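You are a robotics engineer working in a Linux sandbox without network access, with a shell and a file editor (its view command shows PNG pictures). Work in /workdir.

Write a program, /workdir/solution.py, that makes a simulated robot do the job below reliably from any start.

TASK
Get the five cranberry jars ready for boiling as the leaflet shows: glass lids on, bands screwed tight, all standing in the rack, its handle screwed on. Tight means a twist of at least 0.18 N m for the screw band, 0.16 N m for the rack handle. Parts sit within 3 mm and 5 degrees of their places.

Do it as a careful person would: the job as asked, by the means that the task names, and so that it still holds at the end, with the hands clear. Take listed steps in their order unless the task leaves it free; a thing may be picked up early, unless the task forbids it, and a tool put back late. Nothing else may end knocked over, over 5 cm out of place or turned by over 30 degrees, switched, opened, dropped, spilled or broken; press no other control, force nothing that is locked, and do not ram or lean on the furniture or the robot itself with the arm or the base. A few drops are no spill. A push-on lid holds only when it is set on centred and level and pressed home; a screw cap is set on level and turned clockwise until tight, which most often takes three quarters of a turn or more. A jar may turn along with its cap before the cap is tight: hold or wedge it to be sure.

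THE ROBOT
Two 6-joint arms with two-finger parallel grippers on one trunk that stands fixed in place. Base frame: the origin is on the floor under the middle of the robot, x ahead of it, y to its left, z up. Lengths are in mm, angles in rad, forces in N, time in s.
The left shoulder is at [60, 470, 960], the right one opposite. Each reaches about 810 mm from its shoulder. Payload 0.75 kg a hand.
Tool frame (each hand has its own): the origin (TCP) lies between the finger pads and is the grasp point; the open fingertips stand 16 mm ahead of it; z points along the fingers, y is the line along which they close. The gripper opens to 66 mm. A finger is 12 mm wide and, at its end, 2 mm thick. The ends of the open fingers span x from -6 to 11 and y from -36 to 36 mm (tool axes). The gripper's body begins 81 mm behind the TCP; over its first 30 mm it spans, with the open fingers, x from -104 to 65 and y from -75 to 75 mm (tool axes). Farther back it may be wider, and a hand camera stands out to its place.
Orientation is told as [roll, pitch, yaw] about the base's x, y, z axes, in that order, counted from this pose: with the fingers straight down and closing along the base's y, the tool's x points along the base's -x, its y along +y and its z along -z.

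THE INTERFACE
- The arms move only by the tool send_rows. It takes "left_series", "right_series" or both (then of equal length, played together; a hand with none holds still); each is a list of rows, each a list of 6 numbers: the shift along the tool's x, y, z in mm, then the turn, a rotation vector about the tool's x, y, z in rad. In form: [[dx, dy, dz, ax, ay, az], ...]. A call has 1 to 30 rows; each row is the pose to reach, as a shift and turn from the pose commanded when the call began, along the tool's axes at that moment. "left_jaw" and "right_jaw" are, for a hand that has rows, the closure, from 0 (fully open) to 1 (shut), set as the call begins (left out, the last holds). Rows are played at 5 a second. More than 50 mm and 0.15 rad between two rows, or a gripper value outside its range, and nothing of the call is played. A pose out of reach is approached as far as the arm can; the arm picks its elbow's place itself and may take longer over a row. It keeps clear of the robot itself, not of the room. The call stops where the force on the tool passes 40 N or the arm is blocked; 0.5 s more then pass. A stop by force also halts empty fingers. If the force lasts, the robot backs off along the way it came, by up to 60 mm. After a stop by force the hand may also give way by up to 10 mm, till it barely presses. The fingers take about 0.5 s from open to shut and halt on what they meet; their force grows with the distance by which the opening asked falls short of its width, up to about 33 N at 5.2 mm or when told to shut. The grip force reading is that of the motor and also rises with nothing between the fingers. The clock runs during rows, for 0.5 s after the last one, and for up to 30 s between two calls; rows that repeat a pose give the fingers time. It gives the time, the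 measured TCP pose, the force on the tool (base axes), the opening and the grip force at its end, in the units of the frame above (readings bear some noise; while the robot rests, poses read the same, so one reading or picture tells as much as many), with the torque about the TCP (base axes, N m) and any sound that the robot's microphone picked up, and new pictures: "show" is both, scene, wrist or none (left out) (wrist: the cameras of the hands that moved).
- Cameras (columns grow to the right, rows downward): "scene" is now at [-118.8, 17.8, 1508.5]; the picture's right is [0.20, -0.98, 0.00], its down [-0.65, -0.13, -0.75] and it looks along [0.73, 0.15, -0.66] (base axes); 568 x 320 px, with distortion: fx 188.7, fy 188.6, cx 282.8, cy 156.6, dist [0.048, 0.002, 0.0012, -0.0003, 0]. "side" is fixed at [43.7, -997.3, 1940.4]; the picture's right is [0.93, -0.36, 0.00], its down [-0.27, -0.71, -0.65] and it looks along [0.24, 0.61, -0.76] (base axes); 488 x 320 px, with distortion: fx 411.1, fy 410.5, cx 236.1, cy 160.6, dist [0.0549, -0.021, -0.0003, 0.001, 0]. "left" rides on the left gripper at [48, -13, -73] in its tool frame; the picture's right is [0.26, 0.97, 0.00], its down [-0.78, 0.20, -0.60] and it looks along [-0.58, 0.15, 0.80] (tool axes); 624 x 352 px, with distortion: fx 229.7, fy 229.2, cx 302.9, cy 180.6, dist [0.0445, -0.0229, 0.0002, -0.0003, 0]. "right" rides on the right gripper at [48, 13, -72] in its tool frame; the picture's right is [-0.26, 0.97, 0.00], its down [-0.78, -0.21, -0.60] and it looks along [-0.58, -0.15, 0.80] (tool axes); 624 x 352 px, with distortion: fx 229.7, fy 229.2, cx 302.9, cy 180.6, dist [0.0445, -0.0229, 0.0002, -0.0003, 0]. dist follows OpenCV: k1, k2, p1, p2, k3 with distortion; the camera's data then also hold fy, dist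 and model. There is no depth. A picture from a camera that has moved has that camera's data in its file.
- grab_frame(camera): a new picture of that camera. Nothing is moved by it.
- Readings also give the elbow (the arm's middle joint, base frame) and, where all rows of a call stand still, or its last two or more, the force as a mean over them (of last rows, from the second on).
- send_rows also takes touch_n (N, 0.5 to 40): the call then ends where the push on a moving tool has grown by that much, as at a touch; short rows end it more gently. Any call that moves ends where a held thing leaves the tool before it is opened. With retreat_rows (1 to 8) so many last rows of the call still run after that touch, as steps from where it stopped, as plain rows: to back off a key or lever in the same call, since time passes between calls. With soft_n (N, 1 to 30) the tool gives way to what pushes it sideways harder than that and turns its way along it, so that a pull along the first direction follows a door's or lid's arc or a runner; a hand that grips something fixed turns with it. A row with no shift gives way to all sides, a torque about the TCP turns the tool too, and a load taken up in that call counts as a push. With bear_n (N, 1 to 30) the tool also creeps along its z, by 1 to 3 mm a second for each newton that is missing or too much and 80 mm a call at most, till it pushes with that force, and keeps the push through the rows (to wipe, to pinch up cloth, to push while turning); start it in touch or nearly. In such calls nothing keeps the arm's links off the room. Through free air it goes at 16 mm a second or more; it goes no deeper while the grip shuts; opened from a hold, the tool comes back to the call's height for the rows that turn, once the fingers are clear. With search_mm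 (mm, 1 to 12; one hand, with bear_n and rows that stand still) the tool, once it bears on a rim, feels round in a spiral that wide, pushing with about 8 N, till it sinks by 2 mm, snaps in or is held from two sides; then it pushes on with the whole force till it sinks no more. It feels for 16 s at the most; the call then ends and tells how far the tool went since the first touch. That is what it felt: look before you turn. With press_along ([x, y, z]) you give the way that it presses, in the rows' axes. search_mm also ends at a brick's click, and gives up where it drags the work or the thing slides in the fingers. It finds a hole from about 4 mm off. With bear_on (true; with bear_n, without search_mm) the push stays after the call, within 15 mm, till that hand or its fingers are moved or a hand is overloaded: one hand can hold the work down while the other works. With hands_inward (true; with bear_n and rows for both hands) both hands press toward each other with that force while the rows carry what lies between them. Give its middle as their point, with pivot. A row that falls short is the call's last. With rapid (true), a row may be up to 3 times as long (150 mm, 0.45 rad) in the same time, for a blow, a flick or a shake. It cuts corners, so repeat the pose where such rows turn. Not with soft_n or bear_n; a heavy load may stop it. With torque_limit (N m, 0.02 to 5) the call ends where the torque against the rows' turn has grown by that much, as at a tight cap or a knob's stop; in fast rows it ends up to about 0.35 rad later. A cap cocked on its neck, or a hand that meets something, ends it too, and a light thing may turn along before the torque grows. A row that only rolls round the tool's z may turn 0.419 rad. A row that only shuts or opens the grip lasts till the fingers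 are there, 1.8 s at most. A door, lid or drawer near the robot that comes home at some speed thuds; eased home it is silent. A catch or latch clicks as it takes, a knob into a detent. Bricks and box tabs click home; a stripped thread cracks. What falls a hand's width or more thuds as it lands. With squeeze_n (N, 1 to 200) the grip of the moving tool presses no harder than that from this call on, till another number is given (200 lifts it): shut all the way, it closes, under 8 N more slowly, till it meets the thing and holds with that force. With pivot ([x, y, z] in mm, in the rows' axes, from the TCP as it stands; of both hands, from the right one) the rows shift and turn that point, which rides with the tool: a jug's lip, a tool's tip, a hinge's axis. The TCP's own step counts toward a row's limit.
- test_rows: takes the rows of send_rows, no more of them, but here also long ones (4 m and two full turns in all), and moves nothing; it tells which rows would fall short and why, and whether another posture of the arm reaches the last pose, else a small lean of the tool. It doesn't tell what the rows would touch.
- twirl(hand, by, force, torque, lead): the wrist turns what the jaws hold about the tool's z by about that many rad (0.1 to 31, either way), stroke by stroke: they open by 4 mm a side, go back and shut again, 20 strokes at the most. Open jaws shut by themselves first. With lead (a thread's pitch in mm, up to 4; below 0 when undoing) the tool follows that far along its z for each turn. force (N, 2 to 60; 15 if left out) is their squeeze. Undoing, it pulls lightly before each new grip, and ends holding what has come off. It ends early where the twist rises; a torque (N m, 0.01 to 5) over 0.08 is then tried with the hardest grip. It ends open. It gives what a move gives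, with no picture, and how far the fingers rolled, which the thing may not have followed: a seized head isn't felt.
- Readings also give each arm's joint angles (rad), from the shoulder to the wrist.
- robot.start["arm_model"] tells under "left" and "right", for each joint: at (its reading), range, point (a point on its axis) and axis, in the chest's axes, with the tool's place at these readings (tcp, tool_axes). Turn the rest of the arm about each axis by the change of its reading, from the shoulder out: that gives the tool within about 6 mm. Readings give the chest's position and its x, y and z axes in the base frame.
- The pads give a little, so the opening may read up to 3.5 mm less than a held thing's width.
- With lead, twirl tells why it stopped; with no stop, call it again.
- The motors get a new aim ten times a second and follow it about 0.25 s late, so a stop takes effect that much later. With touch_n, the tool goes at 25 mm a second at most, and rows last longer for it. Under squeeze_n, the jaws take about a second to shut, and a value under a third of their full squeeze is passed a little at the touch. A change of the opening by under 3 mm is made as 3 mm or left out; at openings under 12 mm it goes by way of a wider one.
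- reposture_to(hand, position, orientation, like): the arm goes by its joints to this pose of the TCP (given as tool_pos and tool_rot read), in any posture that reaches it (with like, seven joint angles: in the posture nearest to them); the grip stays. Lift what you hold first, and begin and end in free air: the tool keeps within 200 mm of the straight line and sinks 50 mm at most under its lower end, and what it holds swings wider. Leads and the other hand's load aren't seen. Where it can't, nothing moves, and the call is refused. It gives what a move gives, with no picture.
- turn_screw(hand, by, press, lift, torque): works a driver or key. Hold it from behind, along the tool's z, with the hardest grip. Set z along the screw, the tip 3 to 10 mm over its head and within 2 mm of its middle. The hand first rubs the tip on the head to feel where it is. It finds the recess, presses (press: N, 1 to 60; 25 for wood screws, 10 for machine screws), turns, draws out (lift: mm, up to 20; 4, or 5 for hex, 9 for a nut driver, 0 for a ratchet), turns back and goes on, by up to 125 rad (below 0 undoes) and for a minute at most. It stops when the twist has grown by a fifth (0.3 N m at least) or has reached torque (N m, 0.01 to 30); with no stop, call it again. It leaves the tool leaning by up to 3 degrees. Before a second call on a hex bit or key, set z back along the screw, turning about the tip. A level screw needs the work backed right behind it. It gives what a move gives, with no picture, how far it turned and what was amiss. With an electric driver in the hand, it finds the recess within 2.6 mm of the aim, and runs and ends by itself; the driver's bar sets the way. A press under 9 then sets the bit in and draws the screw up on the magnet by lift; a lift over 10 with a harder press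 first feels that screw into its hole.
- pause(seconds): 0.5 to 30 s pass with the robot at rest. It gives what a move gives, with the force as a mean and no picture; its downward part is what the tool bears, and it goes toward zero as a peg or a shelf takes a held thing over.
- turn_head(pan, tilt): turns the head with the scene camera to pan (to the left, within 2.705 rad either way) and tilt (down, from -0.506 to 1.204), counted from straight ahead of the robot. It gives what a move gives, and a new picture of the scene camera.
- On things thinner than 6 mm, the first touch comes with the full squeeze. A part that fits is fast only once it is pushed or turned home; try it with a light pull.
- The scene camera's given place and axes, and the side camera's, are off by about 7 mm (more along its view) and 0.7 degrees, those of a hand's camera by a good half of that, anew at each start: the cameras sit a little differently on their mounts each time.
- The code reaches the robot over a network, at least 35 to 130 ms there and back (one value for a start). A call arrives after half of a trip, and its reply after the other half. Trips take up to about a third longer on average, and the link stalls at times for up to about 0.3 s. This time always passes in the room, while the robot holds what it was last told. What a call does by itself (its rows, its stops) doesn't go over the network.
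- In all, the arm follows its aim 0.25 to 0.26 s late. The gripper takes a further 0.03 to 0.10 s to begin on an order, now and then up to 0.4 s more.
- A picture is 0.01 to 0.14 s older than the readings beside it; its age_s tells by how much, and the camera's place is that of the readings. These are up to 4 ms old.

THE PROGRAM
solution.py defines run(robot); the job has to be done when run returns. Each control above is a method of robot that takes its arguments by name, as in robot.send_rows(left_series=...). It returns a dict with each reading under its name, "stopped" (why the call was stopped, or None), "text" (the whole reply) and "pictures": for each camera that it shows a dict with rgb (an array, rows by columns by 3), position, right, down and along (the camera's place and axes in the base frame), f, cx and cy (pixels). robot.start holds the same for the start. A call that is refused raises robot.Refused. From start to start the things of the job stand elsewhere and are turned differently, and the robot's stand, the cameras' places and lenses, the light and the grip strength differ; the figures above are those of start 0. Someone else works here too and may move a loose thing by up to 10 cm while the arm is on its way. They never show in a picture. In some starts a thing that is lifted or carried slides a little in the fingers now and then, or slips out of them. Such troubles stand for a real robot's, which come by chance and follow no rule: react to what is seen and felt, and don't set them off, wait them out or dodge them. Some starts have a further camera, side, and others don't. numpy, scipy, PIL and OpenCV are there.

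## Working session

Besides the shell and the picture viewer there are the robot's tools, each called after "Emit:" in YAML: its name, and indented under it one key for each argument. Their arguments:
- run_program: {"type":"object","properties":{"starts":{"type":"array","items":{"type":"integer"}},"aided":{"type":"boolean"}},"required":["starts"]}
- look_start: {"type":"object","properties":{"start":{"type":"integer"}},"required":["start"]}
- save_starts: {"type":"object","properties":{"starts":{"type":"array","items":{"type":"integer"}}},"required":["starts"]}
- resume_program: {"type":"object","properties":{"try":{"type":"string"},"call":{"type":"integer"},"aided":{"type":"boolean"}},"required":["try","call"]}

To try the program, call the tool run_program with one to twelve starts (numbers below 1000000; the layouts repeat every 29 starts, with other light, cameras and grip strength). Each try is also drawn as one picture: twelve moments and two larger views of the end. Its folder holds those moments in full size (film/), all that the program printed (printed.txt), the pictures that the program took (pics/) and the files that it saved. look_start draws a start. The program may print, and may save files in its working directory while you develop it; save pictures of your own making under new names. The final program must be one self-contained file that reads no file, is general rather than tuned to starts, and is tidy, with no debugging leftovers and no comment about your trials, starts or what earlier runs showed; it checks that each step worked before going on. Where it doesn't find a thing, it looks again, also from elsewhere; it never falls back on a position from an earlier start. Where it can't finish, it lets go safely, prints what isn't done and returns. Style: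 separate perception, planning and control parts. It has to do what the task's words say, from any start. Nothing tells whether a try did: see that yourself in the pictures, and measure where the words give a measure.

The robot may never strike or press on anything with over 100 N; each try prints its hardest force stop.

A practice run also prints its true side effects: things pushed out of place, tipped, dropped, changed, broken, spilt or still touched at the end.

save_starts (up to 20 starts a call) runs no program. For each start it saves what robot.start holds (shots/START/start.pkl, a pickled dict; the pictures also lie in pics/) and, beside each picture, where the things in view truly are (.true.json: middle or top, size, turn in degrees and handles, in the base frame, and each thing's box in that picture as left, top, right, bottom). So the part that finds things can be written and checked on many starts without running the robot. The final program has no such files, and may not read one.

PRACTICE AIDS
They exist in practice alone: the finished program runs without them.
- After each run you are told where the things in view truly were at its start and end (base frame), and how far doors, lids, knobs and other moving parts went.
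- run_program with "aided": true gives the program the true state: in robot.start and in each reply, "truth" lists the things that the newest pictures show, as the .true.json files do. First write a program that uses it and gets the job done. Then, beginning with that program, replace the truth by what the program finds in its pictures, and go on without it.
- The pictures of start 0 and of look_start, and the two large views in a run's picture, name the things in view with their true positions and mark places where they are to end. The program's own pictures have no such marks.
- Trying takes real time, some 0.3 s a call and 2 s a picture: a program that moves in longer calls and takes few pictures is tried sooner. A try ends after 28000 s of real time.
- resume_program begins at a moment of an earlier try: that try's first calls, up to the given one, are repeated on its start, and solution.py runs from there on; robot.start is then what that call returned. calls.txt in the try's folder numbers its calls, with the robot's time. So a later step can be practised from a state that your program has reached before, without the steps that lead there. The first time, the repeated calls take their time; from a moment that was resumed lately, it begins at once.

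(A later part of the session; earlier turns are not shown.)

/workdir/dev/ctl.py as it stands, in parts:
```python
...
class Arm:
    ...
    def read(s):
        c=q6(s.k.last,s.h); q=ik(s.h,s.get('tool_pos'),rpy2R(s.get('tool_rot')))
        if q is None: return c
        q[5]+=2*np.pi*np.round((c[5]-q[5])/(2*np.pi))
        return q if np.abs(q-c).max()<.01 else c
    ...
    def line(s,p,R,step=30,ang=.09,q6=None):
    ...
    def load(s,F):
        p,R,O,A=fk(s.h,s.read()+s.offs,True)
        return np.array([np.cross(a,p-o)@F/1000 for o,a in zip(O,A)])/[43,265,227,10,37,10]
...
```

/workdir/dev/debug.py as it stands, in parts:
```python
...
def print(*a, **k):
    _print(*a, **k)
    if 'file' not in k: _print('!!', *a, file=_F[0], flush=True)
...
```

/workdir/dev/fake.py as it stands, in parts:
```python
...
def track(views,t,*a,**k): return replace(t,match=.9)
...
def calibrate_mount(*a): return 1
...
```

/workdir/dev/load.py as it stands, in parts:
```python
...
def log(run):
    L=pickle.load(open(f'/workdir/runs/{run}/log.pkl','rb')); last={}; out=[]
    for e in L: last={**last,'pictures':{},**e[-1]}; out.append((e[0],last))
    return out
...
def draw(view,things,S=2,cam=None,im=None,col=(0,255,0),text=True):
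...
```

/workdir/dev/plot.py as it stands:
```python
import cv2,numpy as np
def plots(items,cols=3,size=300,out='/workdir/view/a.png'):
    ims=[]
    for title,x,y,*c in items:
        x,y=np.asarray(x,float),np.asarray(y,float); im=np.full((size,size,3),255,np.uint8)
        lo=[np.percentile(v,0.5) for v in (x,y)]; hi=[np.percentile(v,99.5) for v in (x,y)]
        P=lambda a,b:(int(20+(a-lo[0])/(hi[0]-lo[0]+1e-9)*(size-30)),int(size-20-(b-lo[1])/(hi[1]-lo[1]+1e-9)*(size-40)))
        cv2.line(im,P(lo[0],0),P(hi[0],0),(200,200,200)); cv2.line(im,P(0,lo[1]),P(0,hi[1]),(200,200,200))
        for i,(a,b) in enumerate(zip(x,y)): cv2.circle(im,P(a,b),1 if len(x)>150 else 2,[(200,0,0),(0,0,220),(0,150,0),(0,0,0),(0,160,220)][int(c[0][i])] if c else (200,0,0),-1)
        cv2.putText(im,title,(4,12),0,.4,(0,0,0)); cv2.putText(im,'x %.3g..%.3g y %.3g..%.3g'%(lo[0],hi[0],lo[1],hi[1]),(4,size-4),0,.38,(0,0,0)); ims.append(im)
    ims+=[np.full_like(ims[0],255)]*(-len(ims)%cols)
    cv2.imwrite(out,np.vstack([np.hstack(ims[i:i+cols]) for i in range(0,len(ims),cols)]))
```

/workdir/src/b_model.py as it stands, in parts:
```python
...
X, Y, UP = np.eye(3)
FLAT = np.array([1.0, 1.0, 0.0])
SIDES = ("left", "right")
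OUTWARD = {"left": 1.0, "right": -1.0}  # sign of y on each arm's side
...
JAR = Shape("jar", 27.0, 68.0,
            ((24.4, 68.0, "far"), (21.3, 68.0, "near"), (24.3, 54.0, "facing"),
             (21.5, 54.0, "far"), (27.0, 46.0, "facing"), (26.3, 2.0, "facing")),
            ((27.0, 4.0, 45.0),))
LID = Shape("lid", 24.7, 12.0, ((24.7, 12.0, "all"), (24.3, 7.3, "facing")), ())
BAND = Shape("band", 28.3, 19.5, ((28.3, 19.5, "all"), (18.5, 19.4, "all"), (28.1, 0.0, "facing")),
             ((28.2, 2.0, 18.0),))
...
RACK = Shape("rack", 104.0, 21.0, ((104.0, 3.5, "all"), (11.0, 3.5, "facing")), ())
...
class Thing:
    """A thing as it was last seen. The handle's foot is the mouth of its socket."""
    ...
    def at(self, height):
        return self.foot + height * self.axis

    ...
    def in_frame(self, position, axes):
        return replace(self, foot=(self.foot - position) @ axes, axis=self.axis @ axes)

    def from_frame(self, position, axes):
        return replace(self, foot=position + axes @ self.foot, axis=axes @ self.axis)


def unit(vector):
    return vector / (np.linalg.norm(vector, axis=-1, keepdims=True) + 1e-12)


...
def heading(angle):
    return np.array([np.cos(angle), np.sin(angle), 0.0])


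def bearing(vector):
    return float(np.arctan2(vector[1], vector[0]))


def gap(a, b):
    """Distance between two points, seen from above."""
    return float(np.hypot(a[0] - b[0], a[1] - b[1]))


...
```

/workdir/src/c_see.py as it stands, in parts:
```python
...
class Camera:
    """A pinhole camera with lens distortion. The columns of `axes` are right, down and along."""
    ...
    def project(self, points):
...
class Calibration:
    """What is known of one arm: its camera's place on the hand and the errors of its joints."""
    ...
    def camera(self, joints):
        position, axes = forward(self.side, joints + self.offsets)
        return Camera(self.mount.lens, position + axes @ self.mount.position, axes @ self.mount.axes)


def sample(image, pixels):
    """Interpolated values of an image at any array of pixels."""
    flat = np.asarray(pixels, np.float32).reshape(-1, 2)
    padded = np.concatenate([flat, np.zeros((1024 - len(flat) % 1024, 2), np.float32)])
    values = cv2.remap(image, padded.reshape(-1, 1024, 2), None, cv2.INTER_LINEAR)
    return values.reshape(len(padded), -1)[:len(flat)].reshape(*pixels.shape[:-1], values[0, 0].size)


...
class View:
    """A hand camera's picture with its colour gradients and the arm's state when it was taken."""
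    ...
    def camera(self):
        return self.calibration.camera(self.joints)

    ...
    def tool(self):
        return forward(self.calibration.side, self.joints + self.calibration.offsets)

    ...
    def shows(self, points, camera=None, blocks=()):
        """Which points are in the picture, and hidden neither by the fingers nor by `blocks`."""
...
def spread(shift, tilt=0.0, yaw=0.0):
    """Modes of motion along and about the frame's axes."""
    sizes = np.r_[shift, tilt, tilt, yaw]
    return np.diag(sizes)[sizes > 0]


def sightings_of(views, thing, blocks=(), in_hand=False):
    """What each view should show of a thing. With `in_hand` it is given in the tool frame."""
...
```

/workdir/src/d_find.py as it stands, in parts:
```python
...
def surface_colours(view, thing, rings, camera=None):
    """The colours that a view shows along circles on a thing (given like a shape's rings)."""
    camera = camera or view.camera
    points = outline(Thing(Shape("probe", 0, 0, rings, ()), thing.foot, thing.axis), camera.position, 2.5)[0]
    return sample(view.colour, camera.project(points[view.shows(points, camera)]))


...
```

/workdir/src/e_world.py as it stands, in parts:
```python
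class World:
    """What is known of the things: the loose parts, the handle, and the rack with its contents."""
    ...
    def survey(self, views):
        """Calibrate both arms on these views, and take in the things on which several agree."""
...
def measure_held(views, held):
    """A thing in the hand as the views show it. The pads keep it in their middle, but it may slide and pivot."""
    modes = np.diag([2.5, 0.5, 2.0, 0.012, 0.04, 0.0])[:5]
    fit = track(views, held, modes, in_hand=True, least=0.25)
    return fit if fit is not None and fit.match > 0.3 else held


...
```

Emit:
run_program:
  starts: [1]

```text
start 1: the program ran to its end; ended at 8 s after 144 calls; force stops 0; side effects: none; picture: runs/018_start1/film.png
truly, at the start (base frame, mm): preserving rack middle [572.0, 94.0, 756.0], turned -94.0 degrees; cranberry jar middle [623.0, 375.0, 785.0], turned -90.0 degrees; glass sealing lid middle [623.0, -89.0, 757.0], turned -90.0 degrees; cranberry jar middle [623.0, 289.0, 785.0], turned -90.0 degrees; glass sealing lid middle [646.0, -251.0, 757.0], turned 96.0 degrees; cranberry jar middle [535.0, 461.0, 785.0], turned -90.0 degrees; glass sealing lid middle [552.0, -249.0, 757.0], turned -126.0 degrees; cranberry jar middle [535.0, 375.0, 785.0], turned -90.0 degrees; glass sealing lid middle [535.0, -89.0, 757.0], turned -90.0 degrees; cranberry jar middle [535.0, 289.0, 785.0], turned -90.0 degrees; glass sealing lid middle [637.0, -173.0, 757.0], turned -180.0 degrees; screw band middle [447.0, 375.0, 761.0], turned -90.0 degrees; screw band middle [455.0, 282.0, 761.0], turned -138.0 degrees; screw band middle [447.0, -89.0, 761.0], turned -90.0 degrees; screw band middle [447.0, -175.0, 761.0], turned -90.0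 degrees; screw band middle [447.0, -261.0, 761.0], turned -90.0 degrees
truly, at the end (base frame, mm): preserving rack middle [572.0, 94.0, 756.0], turned -94.0 degrees; cranberry jar middle [623.0, 375.0, 785.0], turned -90.0 degrees; glass sealing lid middle [623.0, -89.0, 757.0], turned -90.0 degrees; cranberry jar middle [623.0, 289.0, 785.0], turned -90.0 degrees; glass sealing lid middle [646.0, -251.0, 757.0], turned 96.0 degrees; cranberry jar middle [535.0, 461.0, 785.0], turned -90.0 degrees; glass sealing lid middle [552.0, -249.0, 757.0], turned -126.0 degrees; cranberry jar middle [535.0, 375.0, 785.0], turned -90.0 degrees; glass sealing lid middle [535.0, -89.0, 757.0], turned -90.0 degrees; cranberry jar middle [535.0, 289.0, 785.0], turned -90.0 degrees; glass sealing lid middle [637.0, -173.0, 757.0], turned -180.0 degrees; screw band middle [447.0, 375.0, 761.0], turned -90.0 degrees; screw band middle [455.0, 282.0, 761.0], turned -138.0 degrees; screw band middle [447.0, -89.0, 761.0], turned -90.0 degrees; screw band middle [447.0, -175.0, 761.0], turned -90.0 degrees; screw band middle [447.0, -261.0, 761.0], turned -90.0 degrees
```

```bash
cd /workdir && cat runs/018_start1/body.txt | cut -c1-700
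```

```text
right hand would fall short: row 18, 19, 20, 21, 22, 23, 24, 25, 26, 27, 28, 29 (row 18: the arm would meet the robot's body; short by 4.0 mm and 0.0 rad; no clear posture reaches the last pose from here)
right 0 800 -73:225 -45:220 -17:200 12:195 40:215 68:225 96:225 124:220 153:210 -179:- -151:- -123:-
right 0 832 -73:210 -45:205 -17:190 12:185 40:200 68:210 96:205 124:205 153:190 -179:- -151:- -123:-
right -60.0 832 -76:210 -48:205 -19:190 9:185 37:200 65:210 93:210 122:205 150:195 178:175 -154:- -126:-
right -200.0 770 -86:230 -58:235 -30:220 -2:200 27:220 55:235 83:230 111:235 139:230 168:210 -164:- -136:-
right -330.0 770 -105:235 -76:235 -48:230 -20:215 8:205 36:225 65:235 93:230 121:235 149:225 177:200 -154:-
right 0 870 -73:- -45:- -17:- 12:- 40:- 68:- 96:- 124:- 153:- -179:- -151:- -123:-
left hand would fall short: row 2, 3, 4, 5, 6, 7, 8, 9, 10, 11, 12, 13, 14, 15, 16, 17, 18, 19, 20, 21, 22, 23, 24, 25, 26, 27, 28, 29 (row 2: joint 6 at its end (1 is at the shoulder); short by 16.0 mm and 0.611 rad; no clear posture reaches the last pose from here)
left 0 800 151:- 179:- -153:210 -124:225 -96:225 -68:225 -40:215 -12:195 17:200 45:220 73:225 101:225
left 0 832 151:- 179:- -153:190 -124:205 -96:210 -68:210 -40:200 -12:190 17:190 45:205 73:210 101:210
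left 60.0 832 154:- -178:175 -150:195 -122:205 -93:210 -65:210 -37:200 -9:185 19:195 48:205 76:210 104:210
left 200.0 770 164:- -168:210 -139:230 -111:235 -83:235 -55:235 -27:220 2:200 30:225 58:235 86:230 114:235
left 330.0 770 -177:200 -149:225 -121:235 -93:230 -65:235 -36:230 -8:205 20:215 48:235 76:235 105:235 133:230
left 0 870 151:- 179:- -153:- -124:- -96:- -68:- -40:- -12:- 17:- 45:- 73:- 101:-
```

View /workdir/start0/pics/000_side.png

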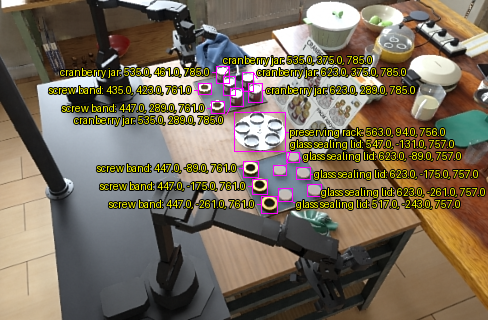

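```bash
cd /workdir
python3 - <<'E'
exec(open('/workdir/dev/load.py').read())
for n in range(29):
    T={}
    for f in glob.glob(f'/workdir/shots/{n}/pics/*.true.json'):
        j=json.load(open(f)); j=j if isinstance(j,list) else j.get('things',j)
        for t in j: T[(t['name'],tuple(t['centre'][:2]))]=t
    P=np.array([t['centre'][:2] for (nm,_),t in T.items() if not nm.endswith('rack')]); r=[t['centre'][:2] for (nm,_),t in T.items() if nm.endswith('rack')][0]
    R,Lf=P[P[:,1]<0],P[P[:,1]>0]
    print(n,'rack',r,'right x',R[:,0].min(),R[:,0].max(),'ymax',R[:,1].max(),'ymin',R[:,1].min(),'| left x',Lf[:,0].min(),'ymin',Lf[:,1].min(),'ymax',Lf[:,1].max())
E
```

```text
0 rack [563.0, 94.0] right x 447.0 623.0 ymax -89.0 ymin -261.0 | left x 435.0 ymin 289.0 ymax 461.0
1 rack [572.0, 94.0] right x 447.0 646.0 ymax -89.0 ymin -261.0 | left x 447.0 ymin 282.0 ymax 461.0
2 rack [495.0, 70.0] right x 447.0 646.0 ymax -139.0 ymin -325.0 | left x 433.0 ymin 239.0 ymax 411.0
3 rack [564.0, 114.0] right x 447.0 646.0 ymax -89.0 ymin -269.0 | left x 281.0 ymin 289.0 ymax 423.0
4 rack [577.0, 102.0] right x 447.0 640.0 ymax -89.0 ymin -261.0 | left x 442.0 ymin 289.0 ymax 461.0
5 rack [568.0, 104.0] right x 438.0 623.0 ymax -85.0 ymin -261.0 | left x 447.0 ymin 289.0 ymax 461.0
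6 rack [567.0, 74.0] right x 447.0 635.0 ymax -89.0 ymin -261.0 | left x 282.0 ymin 289.0 ymax 461.0
7 rack [555.0, 74.0] right x 447.0 623.0 ymax -139.0 ymin -311.0 | left x 447.0 ymin 239.0 ymax 394.0
8 rack [534.0, 102.0] right x 447.0 628.0 ymax -75.0 ymin -259.0 | left x 433.0 ymin 289.0 ymax 467.0
9 rack [570.0, 117.0] right x 447.0 623.0 ymax -78.0 ymin -257.0 | left x 447.0 ymin 289.0 ymax 454.0
10 rack [572.0, 53.0] right x 447.0 623.0 ymax -139.0 ymin -317.0 | left x 446.0 ymin 229.0 ymax 406.0
11 rack [569.0, 73.0] right x 444.0 630.0 ymax -128.0 ymin -311.0 | left x 447.0 ymin 239.0 ymax 403.0
12 rack [568.0, 127.0] right x 447.0 639.0 ymax -39.0 ymin -214.0 | left x 449.0 ymin 339.0 ymax 511.0
13 rack [555.0, 74.0] right x 447.0 645.0 ymax -89.0 ymin -261.0 | left x 322.0 ymin 289.0 ymax 461.0
14 rack [553.0, 7.0] right x 447.0 640.0 ymax -178.0 ymin -367.0 | left x 332.0 ymin 189.0 ymax 368.0
15 rack [575.0, 37.0] right x 447.0 626.0 ymax -133.0 ymin -309.0 | left x 293.0 ymin 239.0 ymax 411.0
16 rack [557.0, 91.0] right x 447.0 646.0 ymax -89.0 ymin -270.0 | left x 447.0 ymin 289.0 ymax 459.0
17 rack [565.0, 92.0] right x 447.0 641.0 ymax -89.0 ymin -261.0 | left x 312.0 ymin 289.0 ymax 468.0
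18 rack [559.0, 114.0] right x 447.0 639.0 ymax -87.0 ymin -264.0 | left x 441.0 ymin 289.0 ymax 461.0
19 rack [562.0, 111.0] right x 438.0 623.0 ymax -89.0 ymin -268.0 | left x 331.0 ymin 289.0 ymax 452.0
20 rack [561.0, 107.0] right x 447.0 645.0 ymax -89.0 ymin -261.0 | left x 447.0 ymin 289.0 ymax 461.0
21 rack [559.0, 116.0] right x 447.0 623.0 ymax -82.0 ymin -265.0 | left x 435.0 ymin 289.0 ymax 466.0
22 rack [508.0, -6.0] right x 435.0 623.0 ymax -189.0 ymin -354.0 | left x 330.0 ymin 189.0 ymax 361.0
23 rack [564.0, 112.0] right x 447.0 636.0 ymax -81.0 ymin -261.0 | left x 447.0 ymin 289.0 ymax 461.0
24 rack [528.0, 89.0] right x 447.0 623.0 ymax -74.0 ymin -261.0 | left x 447.0 ymin 286.0 ymax 461.0
25 rack [570.0, 110.0] right x 447.0 623.0 ymax -89.0 ymin -261.0 | left x 433.0 ymin 289.0 ymax 457.0
26 rack [535.0, 45.0] right x 447.0 621.0 ymax -124.0 ymin -311.0 | left x 447.0 ymin 239.0 ymax 413.0
27 rack [573.0, 114.0] right x 447.0 646.0 ymax -89.0 ymin -263.0 | left x 447.0 ymin 289.0 ymax 455.0
28 rack [505.0, 100.0] right x 438.0 623.0 ymax -89.0 ymin -261.0 | left x 438.0 ymin 288.0 ymax 464.0
```

```bash
cd /workdir && cat > dev/ds.py <<'E'
# datasets of views with truth from aided runs; calibrations from the logged survey
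exec(open('/workdir/dev/load.py').read())
import os
def calibs(run):
    f=f'/workdir/runs/{run}/cal.pkl'; L=log(run); cal={s:Calibration(s,L[0][1]) for s in SIDES}
    if os.path.exists(f):
        for s,(p,a,o) in pickle.load(open(f,'rb')).items(): cal[s].mount=Camera(cal[s].mount.lens,p,a); cal[s].offsets=o
        return L,cal
    views=[]
    for s in ('right','left'):
        R=[r for t,r in L if t=='survey.look' and s in r['pictures']][:5]
        calibrate_mount(cal[s],[View(cal[s],r) for r in R]); views+=[View(cal[s],r) for r in R]
    World().survey(views)
    pickle.dump({s:(c.mount.position,c.mount.axes,c.offsets) for s,c in cal.items()},open(f,'wb')); return L,cal
def shape_of(t): return {'jar':JAR,'lid':LID,'band':BAND,'rack':RACK}[t['name'].split()[-1]]
def true_thing(t,off):
    s=shape_of(t); h={'jar':34,'lid':6.3,'band':10,'rack':11}[s.name]
    return Thing(s,np.array([t['centre'][0]+off[0],t['centre'][1]+off[1],t['centre'][2]-h+off[2]]))
E
cat > dev/t30.py <<'E'
exec(open('/workdir/dev/ds.py').read())
OFF={'017_start1':(-4.7,-.5,1),'017_start2':(2.3,.7,0),'017_start3':None,'017_start22':None}
out=[]
def feats(view,th):
    s=th.shape; top=s.height if s is not JAR else 54
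    mid=surface_colours(view,th,[(r,top,'all') for r in (5,10,15)]); rim=surface_colours(view,th,[(r,s.height,'all') for r in ((21,25) if s is BAND else (20,))])
    return mid,rim
for run in OFF:
    L,cal=calibs(run)
    import re
    tr=open(f'/workdir/runs/{run}/trace.txt').read()
    m=re.findall(r'rack True rack \[ *(\S+) +(\S+) +(\S+) *\].*true \[(\S+), (\S+),',tr); m=np.array(m,float); off=np.r_[np.median(m[:,:2]-m[:,3:5],0),np.median(m[:,2])-745]; print(run,off)
    for i,(tag,r) in enumerate(L):
        if i<14 or i>270 or not r['pictures'] or 'next_part' in tag: continue
        side=list(r['pictures'])[0]; view=View(cal[side],r); T=[t for t in r['truth'] if t['tilt']<3]
        things=[true_thing(t,off) for t in T]; tip=view.tool[0]
        held=[t for t in things if t.shape is not RACK and np.linalg.norm(t.at(t.shape.height/2)-tip)<32 and r[side+'_grip_width']<60]
        jars=[t for t in things if t.shape is JAR]
        for j in jars:
            if j in held or j.foot[2]-off[2]>750: continue
            if gap(j.foot,tip)>75: continue
            on=[t.shape for t in things if t not in held and gap(t.foot,j.foot)<6]; stage=3 if BAND in on else 2 if LID in on else 1
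            for hyp,(sh,h) in ((1,(JAR,0)),(2,(LID,62)),(3,(BAND,62))):
                g=Thing(sh,j.foot+h*UP); blocks=[x for x in jars if x is not j]+held
                fit=track([view],g,spread([2.5,2.5,2.5],0.05),(2,),blocks,least=0.3)
                if fit is None: continue
                out.append(dict(run=run,i=i,tag=tag,stage=stage,hyp=hyp,match=fit.match,d=fit.foot-g.foot,tilt=np.arccos(min(1,fit.axis[2])),f=feats(view,fit),dist=gap(j.foot,tip),h=tip[2]))
pickle.dump(out,open('/workdir/dev/t30.pkl','wb')); print(len(out))
E
time python3 dev/t30.py
```

```text
017_start1 [-4.5 -0.1  1.5]
017_start2 [2.7 0.3 0.2]
017_start3 [-1.95  1.4   0.5 ]
017_start22 [-0.9  1.7 -0.7]
446
real	0m38.919s
user	0m34.537s
sys	0m2.052s
```

```bash
cd /workdir && cat > dev/t31.py <<'E'
exec(open('/workdir/dev/load.py').read())
O=pickle.load(open('/workdir/dev/t30.pkl','rb'))
def gold(c):
    r,g,b=c.T; return (g-b>0.33*(g+10))&(r>0.95*g)&(r<1.5*g)
def red(c):
    r,g,b=c.T; return (r-g>0.25*(r+g+10))&(b>0.8*g)
def pale(c): return (c.min(1)>80)&(np.ptp(c,axis=1)<0.3*c.max(1))
q=lambda v:' '.join('%.2f'%x for x in np.percentile(v,[0,5,50,95,100]))
for hyp in (1,2,3):
  for st in (1,2,3):
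    S=[o for o in O if o['hyp']==hyp and o['stage']==st and len(o['f'][0])>5 and len(o['f'][1])>5 and o['dist']<65]
    if not S: continue
    print('hyp',hyp,'true',st,len(S),'match',q([o['match'] for o in S]),'| red',q([red(o['f'][0]).mean() for o in S]),'| pale',q([pale(o['f'][0]).mean() for o in S]),'| gold',q([gold(o['f'][1]).mean() for o in S]))
    if hyp==st:
        for k in ('let_go','aim_at_well.look'):
            Z=[o for o in S if o['tag'].endswith(k)]
            if Z: print('    ',k,len(Z),'d mean',np.mean([o['d'] for o in Z],0),'sd',np.std([o['d'] for o in Z],0),'tilt',q([o['tilt'] for o in Z]))
E
python3 dev/t31.py
```

```text
hyp 1 true 1 46 match 0.36 0.41 0.56 0.64 0.70 | red 0.00 0.22 1.00 1.00 1.00 | pale 0.00 0.00 0.00 0.31 1.00 | gold 0.00 0.00 0.00 0.00 0.00
     let_go 20 d mean [-0.24  0.12  0.34] sd [1.35 1.39 0.73] tilt 0.01 0.01 0.03 0.06 0.06
     aim_at_well.look 19 d mean [ 1.23 -0.26  1.01] sd [1.42 2.33 0.94] tilt 0.00 0.00 0.04 0.07 0.09
hyp 1 true 2 57 match 0.18 0.24 0.36 0.48 0.53 | red 0.00 0.00 0.00 0.00 0.05 | pale 0.55 0.78 1.00 1.00 1.00 | gold 0.00 0.00 0.00 0.00 0.02
hyp 1 true 3 16 match 0.24 0.25 0.30 0.37 0.38 | red 0.00 0.00 0.00 0.00 0.00 | pale 0.73 0.81 0.85 0.94 1.00 | gold 0.00 0.15 0.39 0.45 0.48
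hyp 2 true 1 48 match 0.29 0.35 0.53 0.71 0.91 | red 0.00 0.20 0.82 1.00 1.00 | pale 0.00 0.00 0.07 0.51 1.00 | gold 0.00 0.00 0.00 0.00 0.00
hyp 2 true 2 60 match 0.38 0.49 0.71 0.90 0.95 | red 0.00 0.00 0.00 0.00 0.00 | pale 0.81 1.00 1.00 1.00 1.00 | gold 0.00 0.00 0.00 0.00 0.00
     let_go 19 d mean [ 0.44  1.47 -1.12] sd [0.85 1.12 0.88] tilt 0.00 0.00 0.02 0.05 0.05
     aim_at_well.look 22 d mean [-0.16  0.41 -0.71] sd [1.04 0.91 0.86] tilt 0.00 0.00 0.01 0.05 0.06
hyp 2 true 3 16 match 0.25 0.27 0.34 0.44 0.45 | red 0.00 0.00 0.00 0.00 0.00 | pale 0.82 0.83 0.92 0.96 0.97 | gold 0.46 0.47 0.52 0.57 0.59
hyp 3 true 1 48 match 0.08 0.16 0.28 0.44 0.55 | red 0.00 0.09 0.77 1.00 1.00 | pale 0.00 0.00 0.13 0.78 1.00 | gold 0.00 0.00 0.00 0.02 0.05
hyp 3 true 2 59 match 0.16 0.18 0.26 0.40 0.48 | red 0.00 0.00 0.00 0.00 0.00 | pale 0.66 1.00 1.00 1.00 1.00 | gold 0.00 0.00 0.00 0.06 0.09
hyp 3 true 3 16 match 0.59 0.60 0.68 0.76 0.79 | red 0.00 0.00 0.00 0.00 0.00 | pale 0.95 0.99 1.00 1.00 1.00 | gold 0.57 0.59 0.98 1.00 1.00
     let_go 6 d mean [-0.14  0.15  0.68] sd [0.74 1.01 0.43] tilt 0.02 0.02 0.02 0.03 0.03
     aim_at_well.look 9 d mean [0.23 0.23 1.4 ] sd [0.67 0.36 0.81] tilt 0.01 0.01 0.01 0.03 0.03
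```

```bash
cd /workdir && cat > dev/t32.py <<'E'
exec(open('/workdir/dev/ds.py').read())
OFF={'017_start1':(-4.5,-.1,1.5),'017_start2':(2.7,.3,.2),'017_start3':(-2,1.4,.5),'017_start22':(-.9,1.7,-.7)}
ims=[];E=[]
for run,off in OFF.items():
    L,cal=calibs(run); n=0
    for i,(tag,r) in enumerate(L):
        if i>270 or not tag.endswith('aim_at_well.look'): continue
        side=list(r['pictures'])[0]; view=View(cal[side],r); tip=view.tool[0]
        things=[true_thing(t,off) for t in r['truth'] if t['tilt']<3]
        held=[t for t in things if t.shape is not RACK and np.linalg.norm(t.at(t.shape.height/2)-tip)<32]
        if not held or held[0].shape is JAR: continue
        held=held[0]; jars=[t for t in things if t.shape is JAR]
        want=view.tool[0]+view.tool[1]@[16,-55*OUTWARD[side],70]
        c=[t for t in things if t.shape is (JAR if held.shape is LID else LID) and t is not held and t.foot[2]<820 and gap(t.foot,want)<20]
        if not c: continue
        g=c[0]; h=measure_held([view],held.in_frame(*view.tool)).from_frame(*view.tool)
        fit=track([view],g,spread([1.5,1.5,1.0]),(2,),[x for x in jars if gap(x.foot,g.foot)>10]+[h],least=0.25)
        if fit is None: print(run,i,'none'); continue
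        e=(fit.foot-g.foot)-(h.at(5)-held.at(5)); E.append([held.shape is LID,*(e@view.tool[1]),fit.match,np.arccos(-view.tool[1][2,2])])
        if held.shape is LID and n<3:
            n+=1; im=draw(view,[fit,h],S=3,text=False); u=(np.array([623,351])-view.camera.project(fit.at(68)))*3; x=int(np.clip(u[0]-230,0,1872-460)); im=im[1056-380:,x:x+460].copy(); cv2.putText(im,f'{run} {i} {e.round(1)}',(5,15),0,.5,(0,255,255)); ims.append(im)
E=np.array(E)
for k in (1,0): print('lid on jar' if k else 'band on lid'); print(E[E[:,0]==k][:,1:].T)
cv2.imwrite('view/a.png',np.vstack([np.hstack(ims[i:i+4]) for i in range(0,12,4)]))
E
python3 dev/t32.py
```

```text
lid on jar
[[ 0.76  0.6   0.75 -0.19  1.91  0.09  0.76  1.73  1.59  1.95  0.59  0.11 -0.17  2.55  1.32  1.48  2.31 -0.1   2.42]
 [ 0.11 -0.54 -0.11  0.18  0.3   1.77  0.63  0.91  0.95  0.92 -0.55 -0.27 -0.35  0.58 -0.04  0.13 -0.31  0.23 -0.17]
 [-0.72 -0.02 -1.23  0.76 -0.9  -1.19 -0.82 -1.44 -0.85 -2.77  0.22  1.14  0.57 -1.59 -0.48  0.23 -1.8  -0.2  -1.39]
 [ 0.55  0.59  0.43  0.33  0.48  0.34  0.45  0.52  0.44  0.45  0.44  0.49  0.52  0.45  0.53  0.48  0.55  0.46  0.39]
 [ 0.11  0.49  0.    0.32  0.02  0.36  0.1   0.    0.17  0.13  0.01  0.54  0.4   0.    0.01  0.01  0.09  0.05  0.01]]
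band on lid
[[ 0.52  0.13 -0.1  -0.34  1.32  0.21  0.07 -0.7   2.85  0.73 -0.02 -0.52  1.98 -1.07]
 [ 0.45 -0.37  0.23 -0.82 -2.39 -1.99 -0.8  -3.72 -0.66 -0.49 -0.56  0.94 -0.7  -1.61]
 [ 0.68  0.79  1.7   1.1   2.13  1.82  1.13  0.9   1.56  0.8   0.04  1.22  1.96  1.9 ]
 [ 0.4   0.57  0.44  0.33  0.34  0.33  0.46  0.31  0.28  0.32  0.55  0.71  0.39  0.3 ]
 [ 0.01  0.    0.01  0.01  0.01  0.03  0.01  0.01  0.05  0.01  0.01  0.    0.    0.02]]
```

View /workdir/view/a.png

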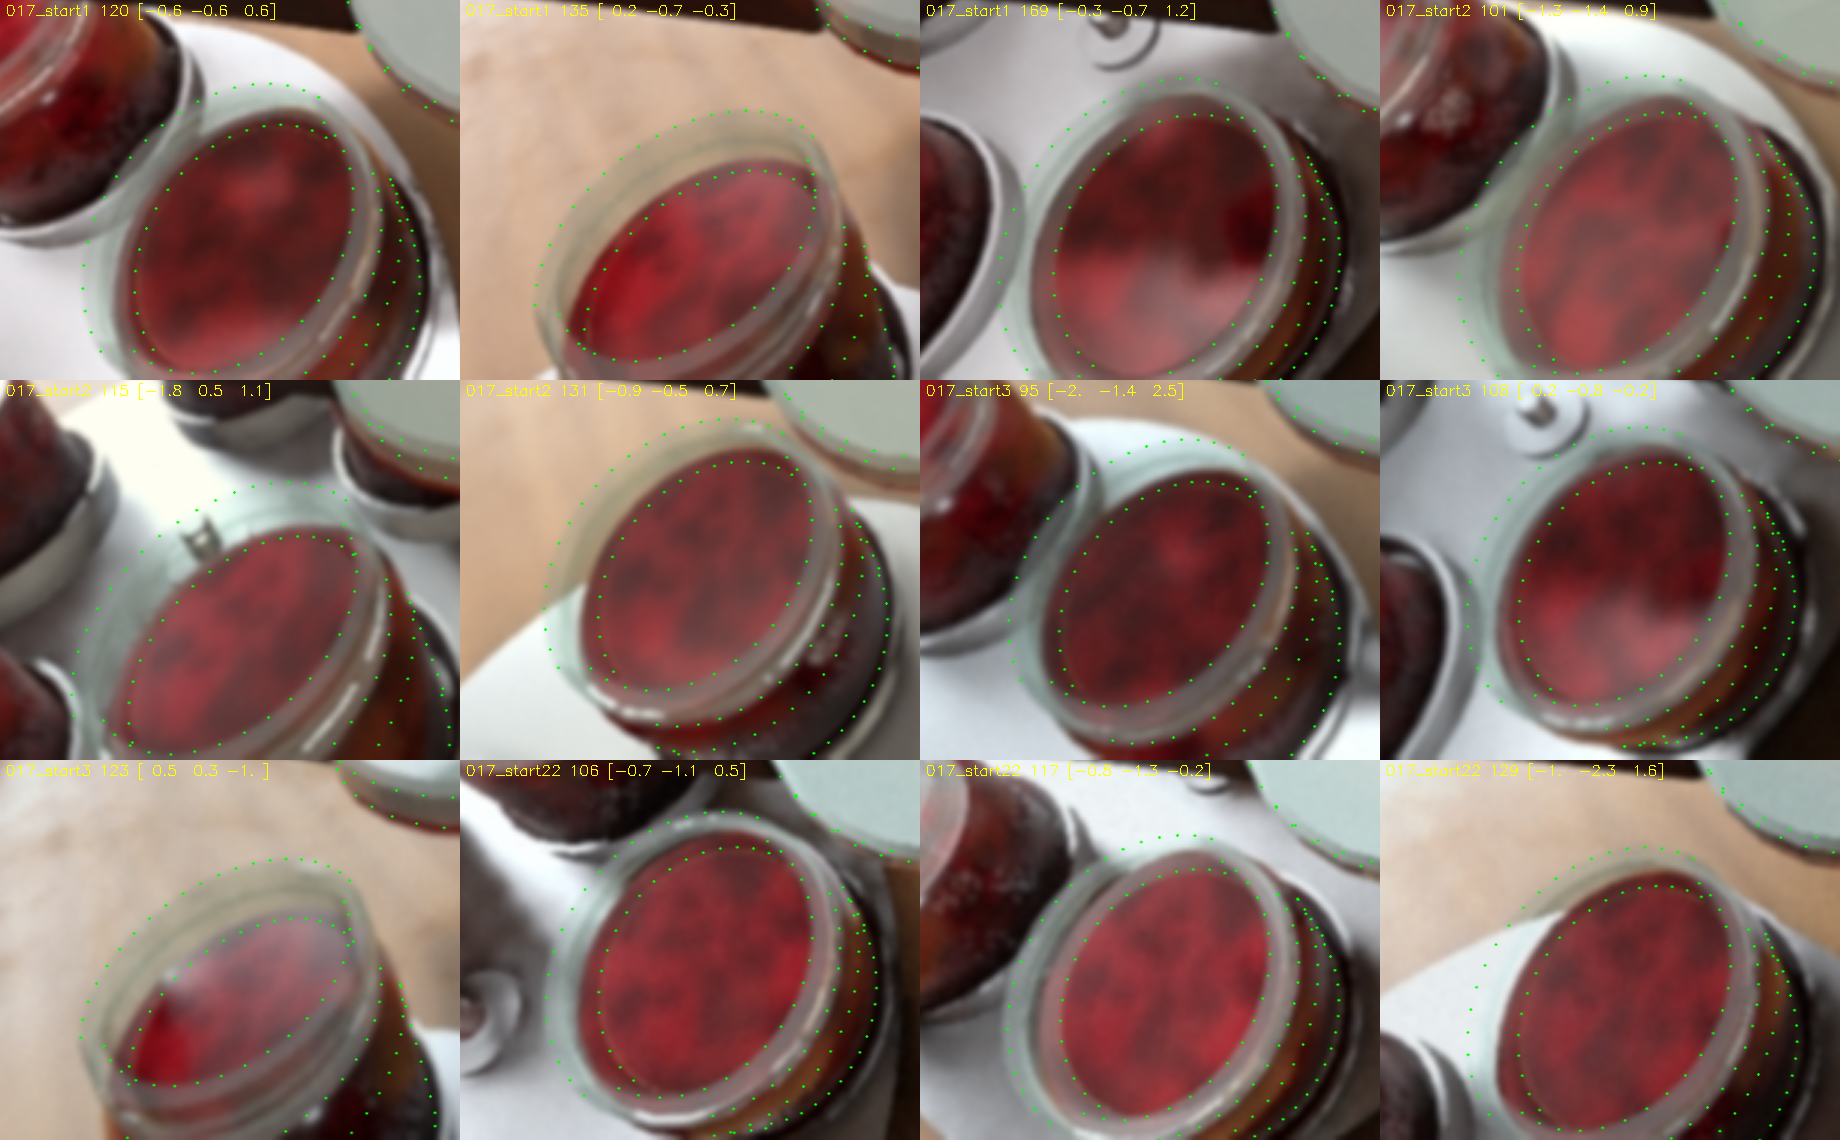

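```bash
cd /workdir && cat > dev/t33.py <<'E'
exec(open('/workdir/dev/ds.py').read())
data=[]
for run in ('017_start1','017_start2','017_start3','017_start22'):
    L,cal=calibs(run); offs={'left':[],'right':[]}; items=[]
    base={'017_start1':(-4.5,-.1,0),'017_start2':(2.7,.3,0),'017_start3':(-2,1.4,0),'017_start22':(-.9,1.7,0)}[run]
    for i,(tag,r) in enumerate(L):
        if i<14 or i>240 or not r['pictures'] or 'next_part' in tag: continue
        side=list(r['pictures'])[0]; view=View(cal[side],r); tip=view.tool[0]
        things=[true_thing(t,base) for t in r['truth'] if t['tilt']<2]
        held=[t for t in things if t.shape is not RACK and np.linalg.norm(t.at(t.shape.height/2)-tip)<32 and r[side+'_grip_width']<60]
        jars=[t for t in things if t.shape is JAR]
        for t in things:
            if t.shape is RACK or np.linalg.norm(t.at(t.shape.height)-view.camera.position)>220: continue
            above=[x for x in things if x is not t and x not in held and gap(x.foot,t.foot)<6 and x.at(x.shape.height)[2]>t.at(t.shape.height)[2]]
            if above: continue
            blocks=[x for x in jars+held if x is not t and gap(x.foot,t.foot)>10]
            S=sightings_of([view],t,blocks)
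            if S and S[0].share>.55: items.append((run,i,tag,side,t.shape.name,t.foot,t in held,[(b.shape.name,b.foot) for b in blocks]))
    data+=items
pickle.dump(data,open('/workdir/dev/t33.pkl','wb'))
import collections; print(collections.Counter((d[4],d[6],d[5][2]>800) for d in data))
E
python3 dev/t33.py; cat > dev/t34.py <<'E'
exec(open('/workdir/dev/ds.py').read())
D=pickle.load(open('/workdir/dev/t33.pkl','rb')); SH={s.name:s for s in (JAR,LID,BAND)}
rs,zs=np.arange(18,30,.2),np.arange(38,73,.4); acc=np.zeros((3,len(zs),len(rs))); cnt=np.zeros(3); cur=None
for run,i,tag,side,name,foot,held,blocks in D:
    if run!=cur: L,cal=calibs(run); cur=run
    if name!='jar' or held: continue
    view=View(cal[side],L[i][1]); cam=view.camera; B=[Thing(SH[n],f) for n,f in blocks]
    t=Thing(JAR,foot); front=bearing(cam.position-foot)
    for k,(lo,hi) in enumerate(((2.0,4.28),(1.2,1.95),(-1.1,1.1))):
        A=np.linspace(lo,hi,14); A=front+(np.r_[A,-A] if k==1 else A); o=np.array([heading(a) for a in A]); tg=np.cross(UP,o)
        ok=view.shows(foot+24*o+60*UP,blocks=B); o,tg=o[ok],tg[ok]
        if not len(o): continue
        P=foot+rs[None,:,None,None]*o+zs[:,None,None,None]*UP; u=cam.project(P); d=unit(cam.project(P+.2*tg)-u); n=np.stack([d[...,1],-d[...,0]],-1)
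        g=np.linalg.norm(sample(view.gx,u)*n[...,:1]+sample(view.gy,u)*n[...,1:],axis=-1)
        acc[k]+=np.minimum(g,1.5).sum(-1); cnt[k]+=len(o)
ims=[]
for k in range(3):
    m=acc[k]/cnt[k]; j=np.unravel_index(m.argmax(),m.shape); print(k,rs[j[1]],zs[j[0]],m.max())
    im=cv2.applyColorMap(cv2.resize(((m-m.min())/np.ptp(m)*255).astype(np.uint8)[::-1],None,fx=5,fy=6),cv2.COLORMAP_TURBO)
    for r in range(18,30,2): cv2.putText(im,str(r),(int((r-18)*25),12),0,.4,(255,255,255)); cv2.line(im,(int((r-18)*25+2),0),(int((r-18)*25+2),600),(255,255,255))
    for z in range(40,73,4): y=int((zs[-1]-z)*15+3); cv2.putText(im,str(z),(0,y),0,.4,(255,255,255)); cv2.line(im,(0,y),(300,y),(255,255,255))
    ims.append(im)
cv2.imwrite('view/a.png',np.hstack(ims))
E
python3 dev/t34.py
```

```text
Counter({('jar', False, np.False_): 133, ('lid', False, np.True_): 63, ('lid', False, np.False_): 38, ('band', False, np.False_): 29, ('jar', True, np.False_): 20, ('band', False, np.True_): 19, ('lid', True, np.True_): 18, ('band', True, np.True_): 17, ('jar', True, np.True_): 2})
0 25.399999999999974 53.199999999999946 0.7466990932434561
1 26.999999999999968 45.199999999999974 0.7918049320490359
2 23.79999999999998 53.199999999999946 0.8711356549855497
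```

View /workdir/view/a.png

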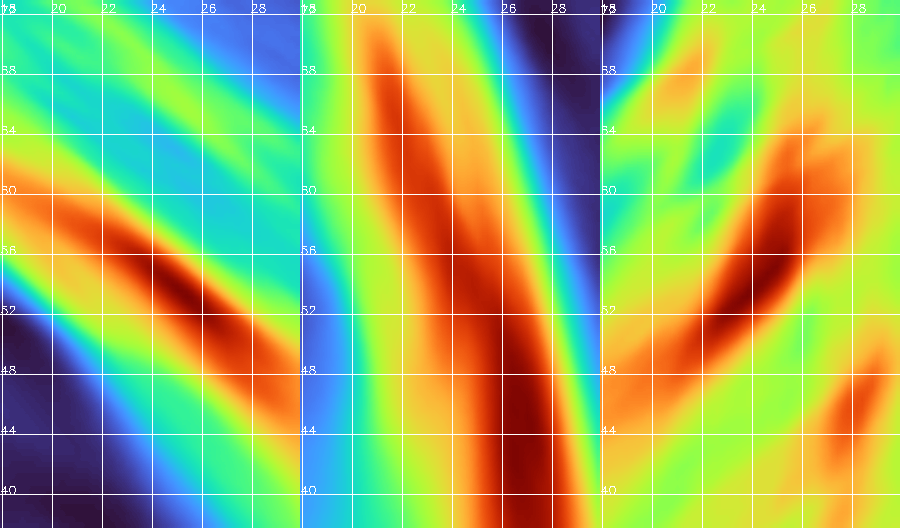

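```bash
cd /workdir && python3 - <<'E'
p='src/b_model.py'; s=open(p).read()
s=s.replace('''((24.4, 68.0, "far"), (21.3, 68.0, "near"), (24.3, 54.0, "facing"),
             (21.5, 54.0, "far"), (27.0, 46.0, "facing"), (26.3, 2.0, "facing")),''','''((24.4, 68.0, "far"), (21.3, 68.0, "near"), (24.4, 54.2, "all"), (27.0, 45.5, "facing"),
             (26.3, 2.0, "facing")),''')
open(p,'w').write(s)
E
cat > dev/t35.py <<'E'
exec(open('/workdir/dev/ds.py').read())
D=pickle.load(open('/workdir/dev/t33.pkl','rb')); SH={s.name:s for s in (JAR,LID,BAND)}; cur=None; R={}
for run,i,tag,side,name,foot,held,blocks in D:
    if run!=cur: L,cal=calibs(run); cur=run
    view=View(cal[side],L[i][1]); B=[Thing(SH[n],f) for n,f in blocks]; t=Thing(SH[name],foot)
    if held: fit=measure_held([view],t.in_frame(*view.tool)).from_frame(*view.tool)
    else: fit=track([view],t,spread([2,2,1.5]),(2,),B)
    h=t.shape.height/2; e=fit.at(h)-t.at(h); toward=unit((foot-view.camera.position)*FLAT)
    R.setdefault((name,'held' if held else 'rack' if foot[0]<390 and abs(foot[1])<90 else 'tray',tag.split('.')[-2 if tag.endswith('look') else -1]),[]).append([e@toward,e@np.cross(UP,toward),e[2],fit.match])
for k,v in sorted(R.items()):
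    v=np.array(v)
    if len(v)>4: print(k,len(v),'mean',v.mean(0),'sd',v.std(0),'min match %.2f'%v[:,3].min())
E
python3 dev/t35.py; python3 dev/t32.py | head -6
```

```text
('band', 'held', 'aim_at_well') 12 mean [0.6  0.42 1.03 0.61] sd [0.58 0.63 0.54 0.04] min match 0.54
('band', 'held', 'keep_track_of_rack') 5 mean [0.68 0.43 0.56 0.63] sd [0.45 0.57 0.95 0.05] min match 0.55
('band', 'rack', 'aim_at_well') 9 mean [-0.01 -0.37  1.44  0.64] sd [0.44 0.78 0.67 0.06] min match 0.55
('band', 'rack', 'let_go') 10 mean [0.25 0.15 0.73 0.71] sd [1.02 0.62 0.7  0.06] min match 0.61
('band', 'tray', 'aim_at_well') 5 mean [ 0.11 -0.26  0.71  0.89] sd [0.44 0.7  0.18 0.03] min match 0.86
('band', 'tray', 'fetch') 20 mean [0.18 0.07 0.66 0.85] sd [1.07 1.09 0.4  0.05] min match 0.71
('jar', 'held', 'aim_at_well') 20 mean [ 0.48 -0.5   1.19  0.71] sd [0.94 0.78 1.96 0.07] min match 0.53
('jar', 'rack', 'aim_at_well') 34 mean [ 0.42 -0.04  0.73  0.56] sd [0.92 0.77 0.8  0.06] min match 0.42
('jar', 'rack', 'let_go') 47 mean [ 0.81 -0.27  0.78  0.56] sd [1.01 0.77 1.13 0.08] min match 0.37
('jar', 'tray', 'aim_at_well') 5 mean [-0.54  1.13  0.79  0.54] sd [1.19 0.6  0.23 0.21] min match 0.14
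('jar', 'tray', 'fetch') 47 mean [-0.55  0.28  0.65  0.61] sd [1.15 1.24 0.52 0.06] min match 0.48
('lid', 'held', 'aim_at_well') 18 mean [ 1.51  0.3  -0.18  0.54] sd [1.04 0.35 0.99 0.17] min match 0.00
('lid', 'rack', 'aim_at_well') 24 mean [0.98 0.18 0.09 0.62] sd [0.86 0.65 0.49 0.15] min match 0.31
('lid', 'rack', 'let_go') 39 mean [ 1.19  0.5  -0.03  0.65] sd [1.   0.65 0.86 0.11] min match 0.38
('lid', 'tray', 'fetch') 38 mean [0.39 0.11 0.36 0.85] sd [1.06 1.1  0.28 0.07] min match 0.72
lid on jar
[[ 0.75  0.62  0.39 -0.16  1.91  0.18  0.79  1.73  1.7   1.99  0.58  0.18 -0.19  2.64  1.53  1.52  2.36 -0.07  2.4 ]
 [ 0.11 -0.57 -0.01  0.21  0.32  1.92  0.73  0.87  0.97  0.96 -0.46 -0.26 -0.34  0.64  0.11  0.2  -0.22  0.25 -0.37]
 [-1.    0.04 -1.95  0.74 -1.04 -0.74 -0.64 -1.85 -0.82 -2.74 -0.21  1.14  0.51 -1.62 -1.   -1.21 -1.89 -0.35 -1.76]
 [ 0.59  0.71  0.52  0.34  0.55  0.42  0.55  0.58  0.55  0.53  0.43  0.58  0.61  0.52  0.55  0.6   0.6   0.56  0.5 ]
 [ 0.11  0.49  0.    0.32  0.02  0.36  0.1   0.    0.17  0.13  0.01  0.54  0.4   0.    0.01  0.01  0.09  0.05  0.01]]
```

```bash
cd /workdir && cat > dev/t34.py <<'E'
exec(open('/workdir/dev/ds.py').read())
D=pickle.load(open('/workdir/dev/t33.pkl','rb')); SH={s.name:s for s in (JAR,LID,BAND)}
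rs,zs=np.arange(18,30,.2),np.arange(-4,17,.2); acc=np.zeros((2,2,len(zs),len(rs))); cnt=np.zeros((2,2)); cur=None; crops=[]
for run,i,tag,side,name,foot,held,blocks in D:
    if run!=cur: L,cal=calibs(run); cur=run
    if name!='lid' or foot[2]<800: continue
    view=View(cal[side],L[i][1]); cam=view.camera; B=[Thing(SH[n],f) for n,f in blocks]
    t=Thing(LID,foot); front=bearing(cam.position-foot)
    if held and tag.endswith('aim_at_well.look') and len(crops)<20:
        fit=measure_held([view],t.in_frame(*view.tool)).from_frame(*view.tool)
        im=draw(view,[fit],S=2,text=False); u=((np.array([623,351])-cam.project(fit.at(8)))*2).astype(int); c=im[u[1]-120:u[1]+120,u[0]-150:u[0]+150].copy(); cv2.putText(c,'%s %.2f'%((fit.foot-foot).round(1),fit.match),(4,12),0,.4,(0,255,255)); crops.append(c)
    for k,(lo,hi) in enumerate(((2.0,4.28),(-1.1,1.1))):
        A=np.linspace(lo,hi,14)+front; o=np.array([heading(a) for a in A]); tg=np.cross(UP,o)
        ok=view.shows(foot+24*o+10*UP,blocks=B); o,tg=o[ok],tg[ok]
        if not len(o): continue
        P=foot+rs[None,:,None,None]*o+zs[:,None,None,None]*UP; u=cam.project(P); d=unit(cam.project(P+.2*tg)-u); n=np.stack([d[...,1],-d[...,0]],-1)
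        g=np.linalg.norm(sample(view.gx,u)*n[...,:1]+sample(view.gy,u)*n[...,1:],axis=-1)
        acc[int(held),k]+=np.minimum(g,1.5).sum(-1); cnt[int(held),k]+=len(o)
ims=[]
for a in range(2):
  for k in range(2):
    m=acc[a,k]/cnt[a,k]
    im=cv2.applyColorMap(cv2.resize(((m-m.min())/np.ptp(m)*255).astype(np.uint8)[::-1],None,fx=5,fy=3),cv2.COLORMAP_TURBO)
    for r in range(18,30,2): cv2.putText(im,str(r),(int((r-18)*25),12),0,.4,(255,255,255)); cv2.line(im,(int((r-18)*25+2),0),(int((r-18)*25+2),600),(255,255,255))
    for z in range(-4,17,2): y=int((zs[-1]-z)*15+1); cv2.putText(im,str(z),(0,y),0,.4,(255,255,255)); cv2.line(im,(0,y),(300,y),(255,255,255))
    ims.append(im)
cv2.imwrite('view/a.png',np.vstack([np.hstack(ims)]+[np.hstack(crops[i:i+4]) for i in (0,4,12)]))
E
python3 dev/t34.py
```

```text
(no output)
```

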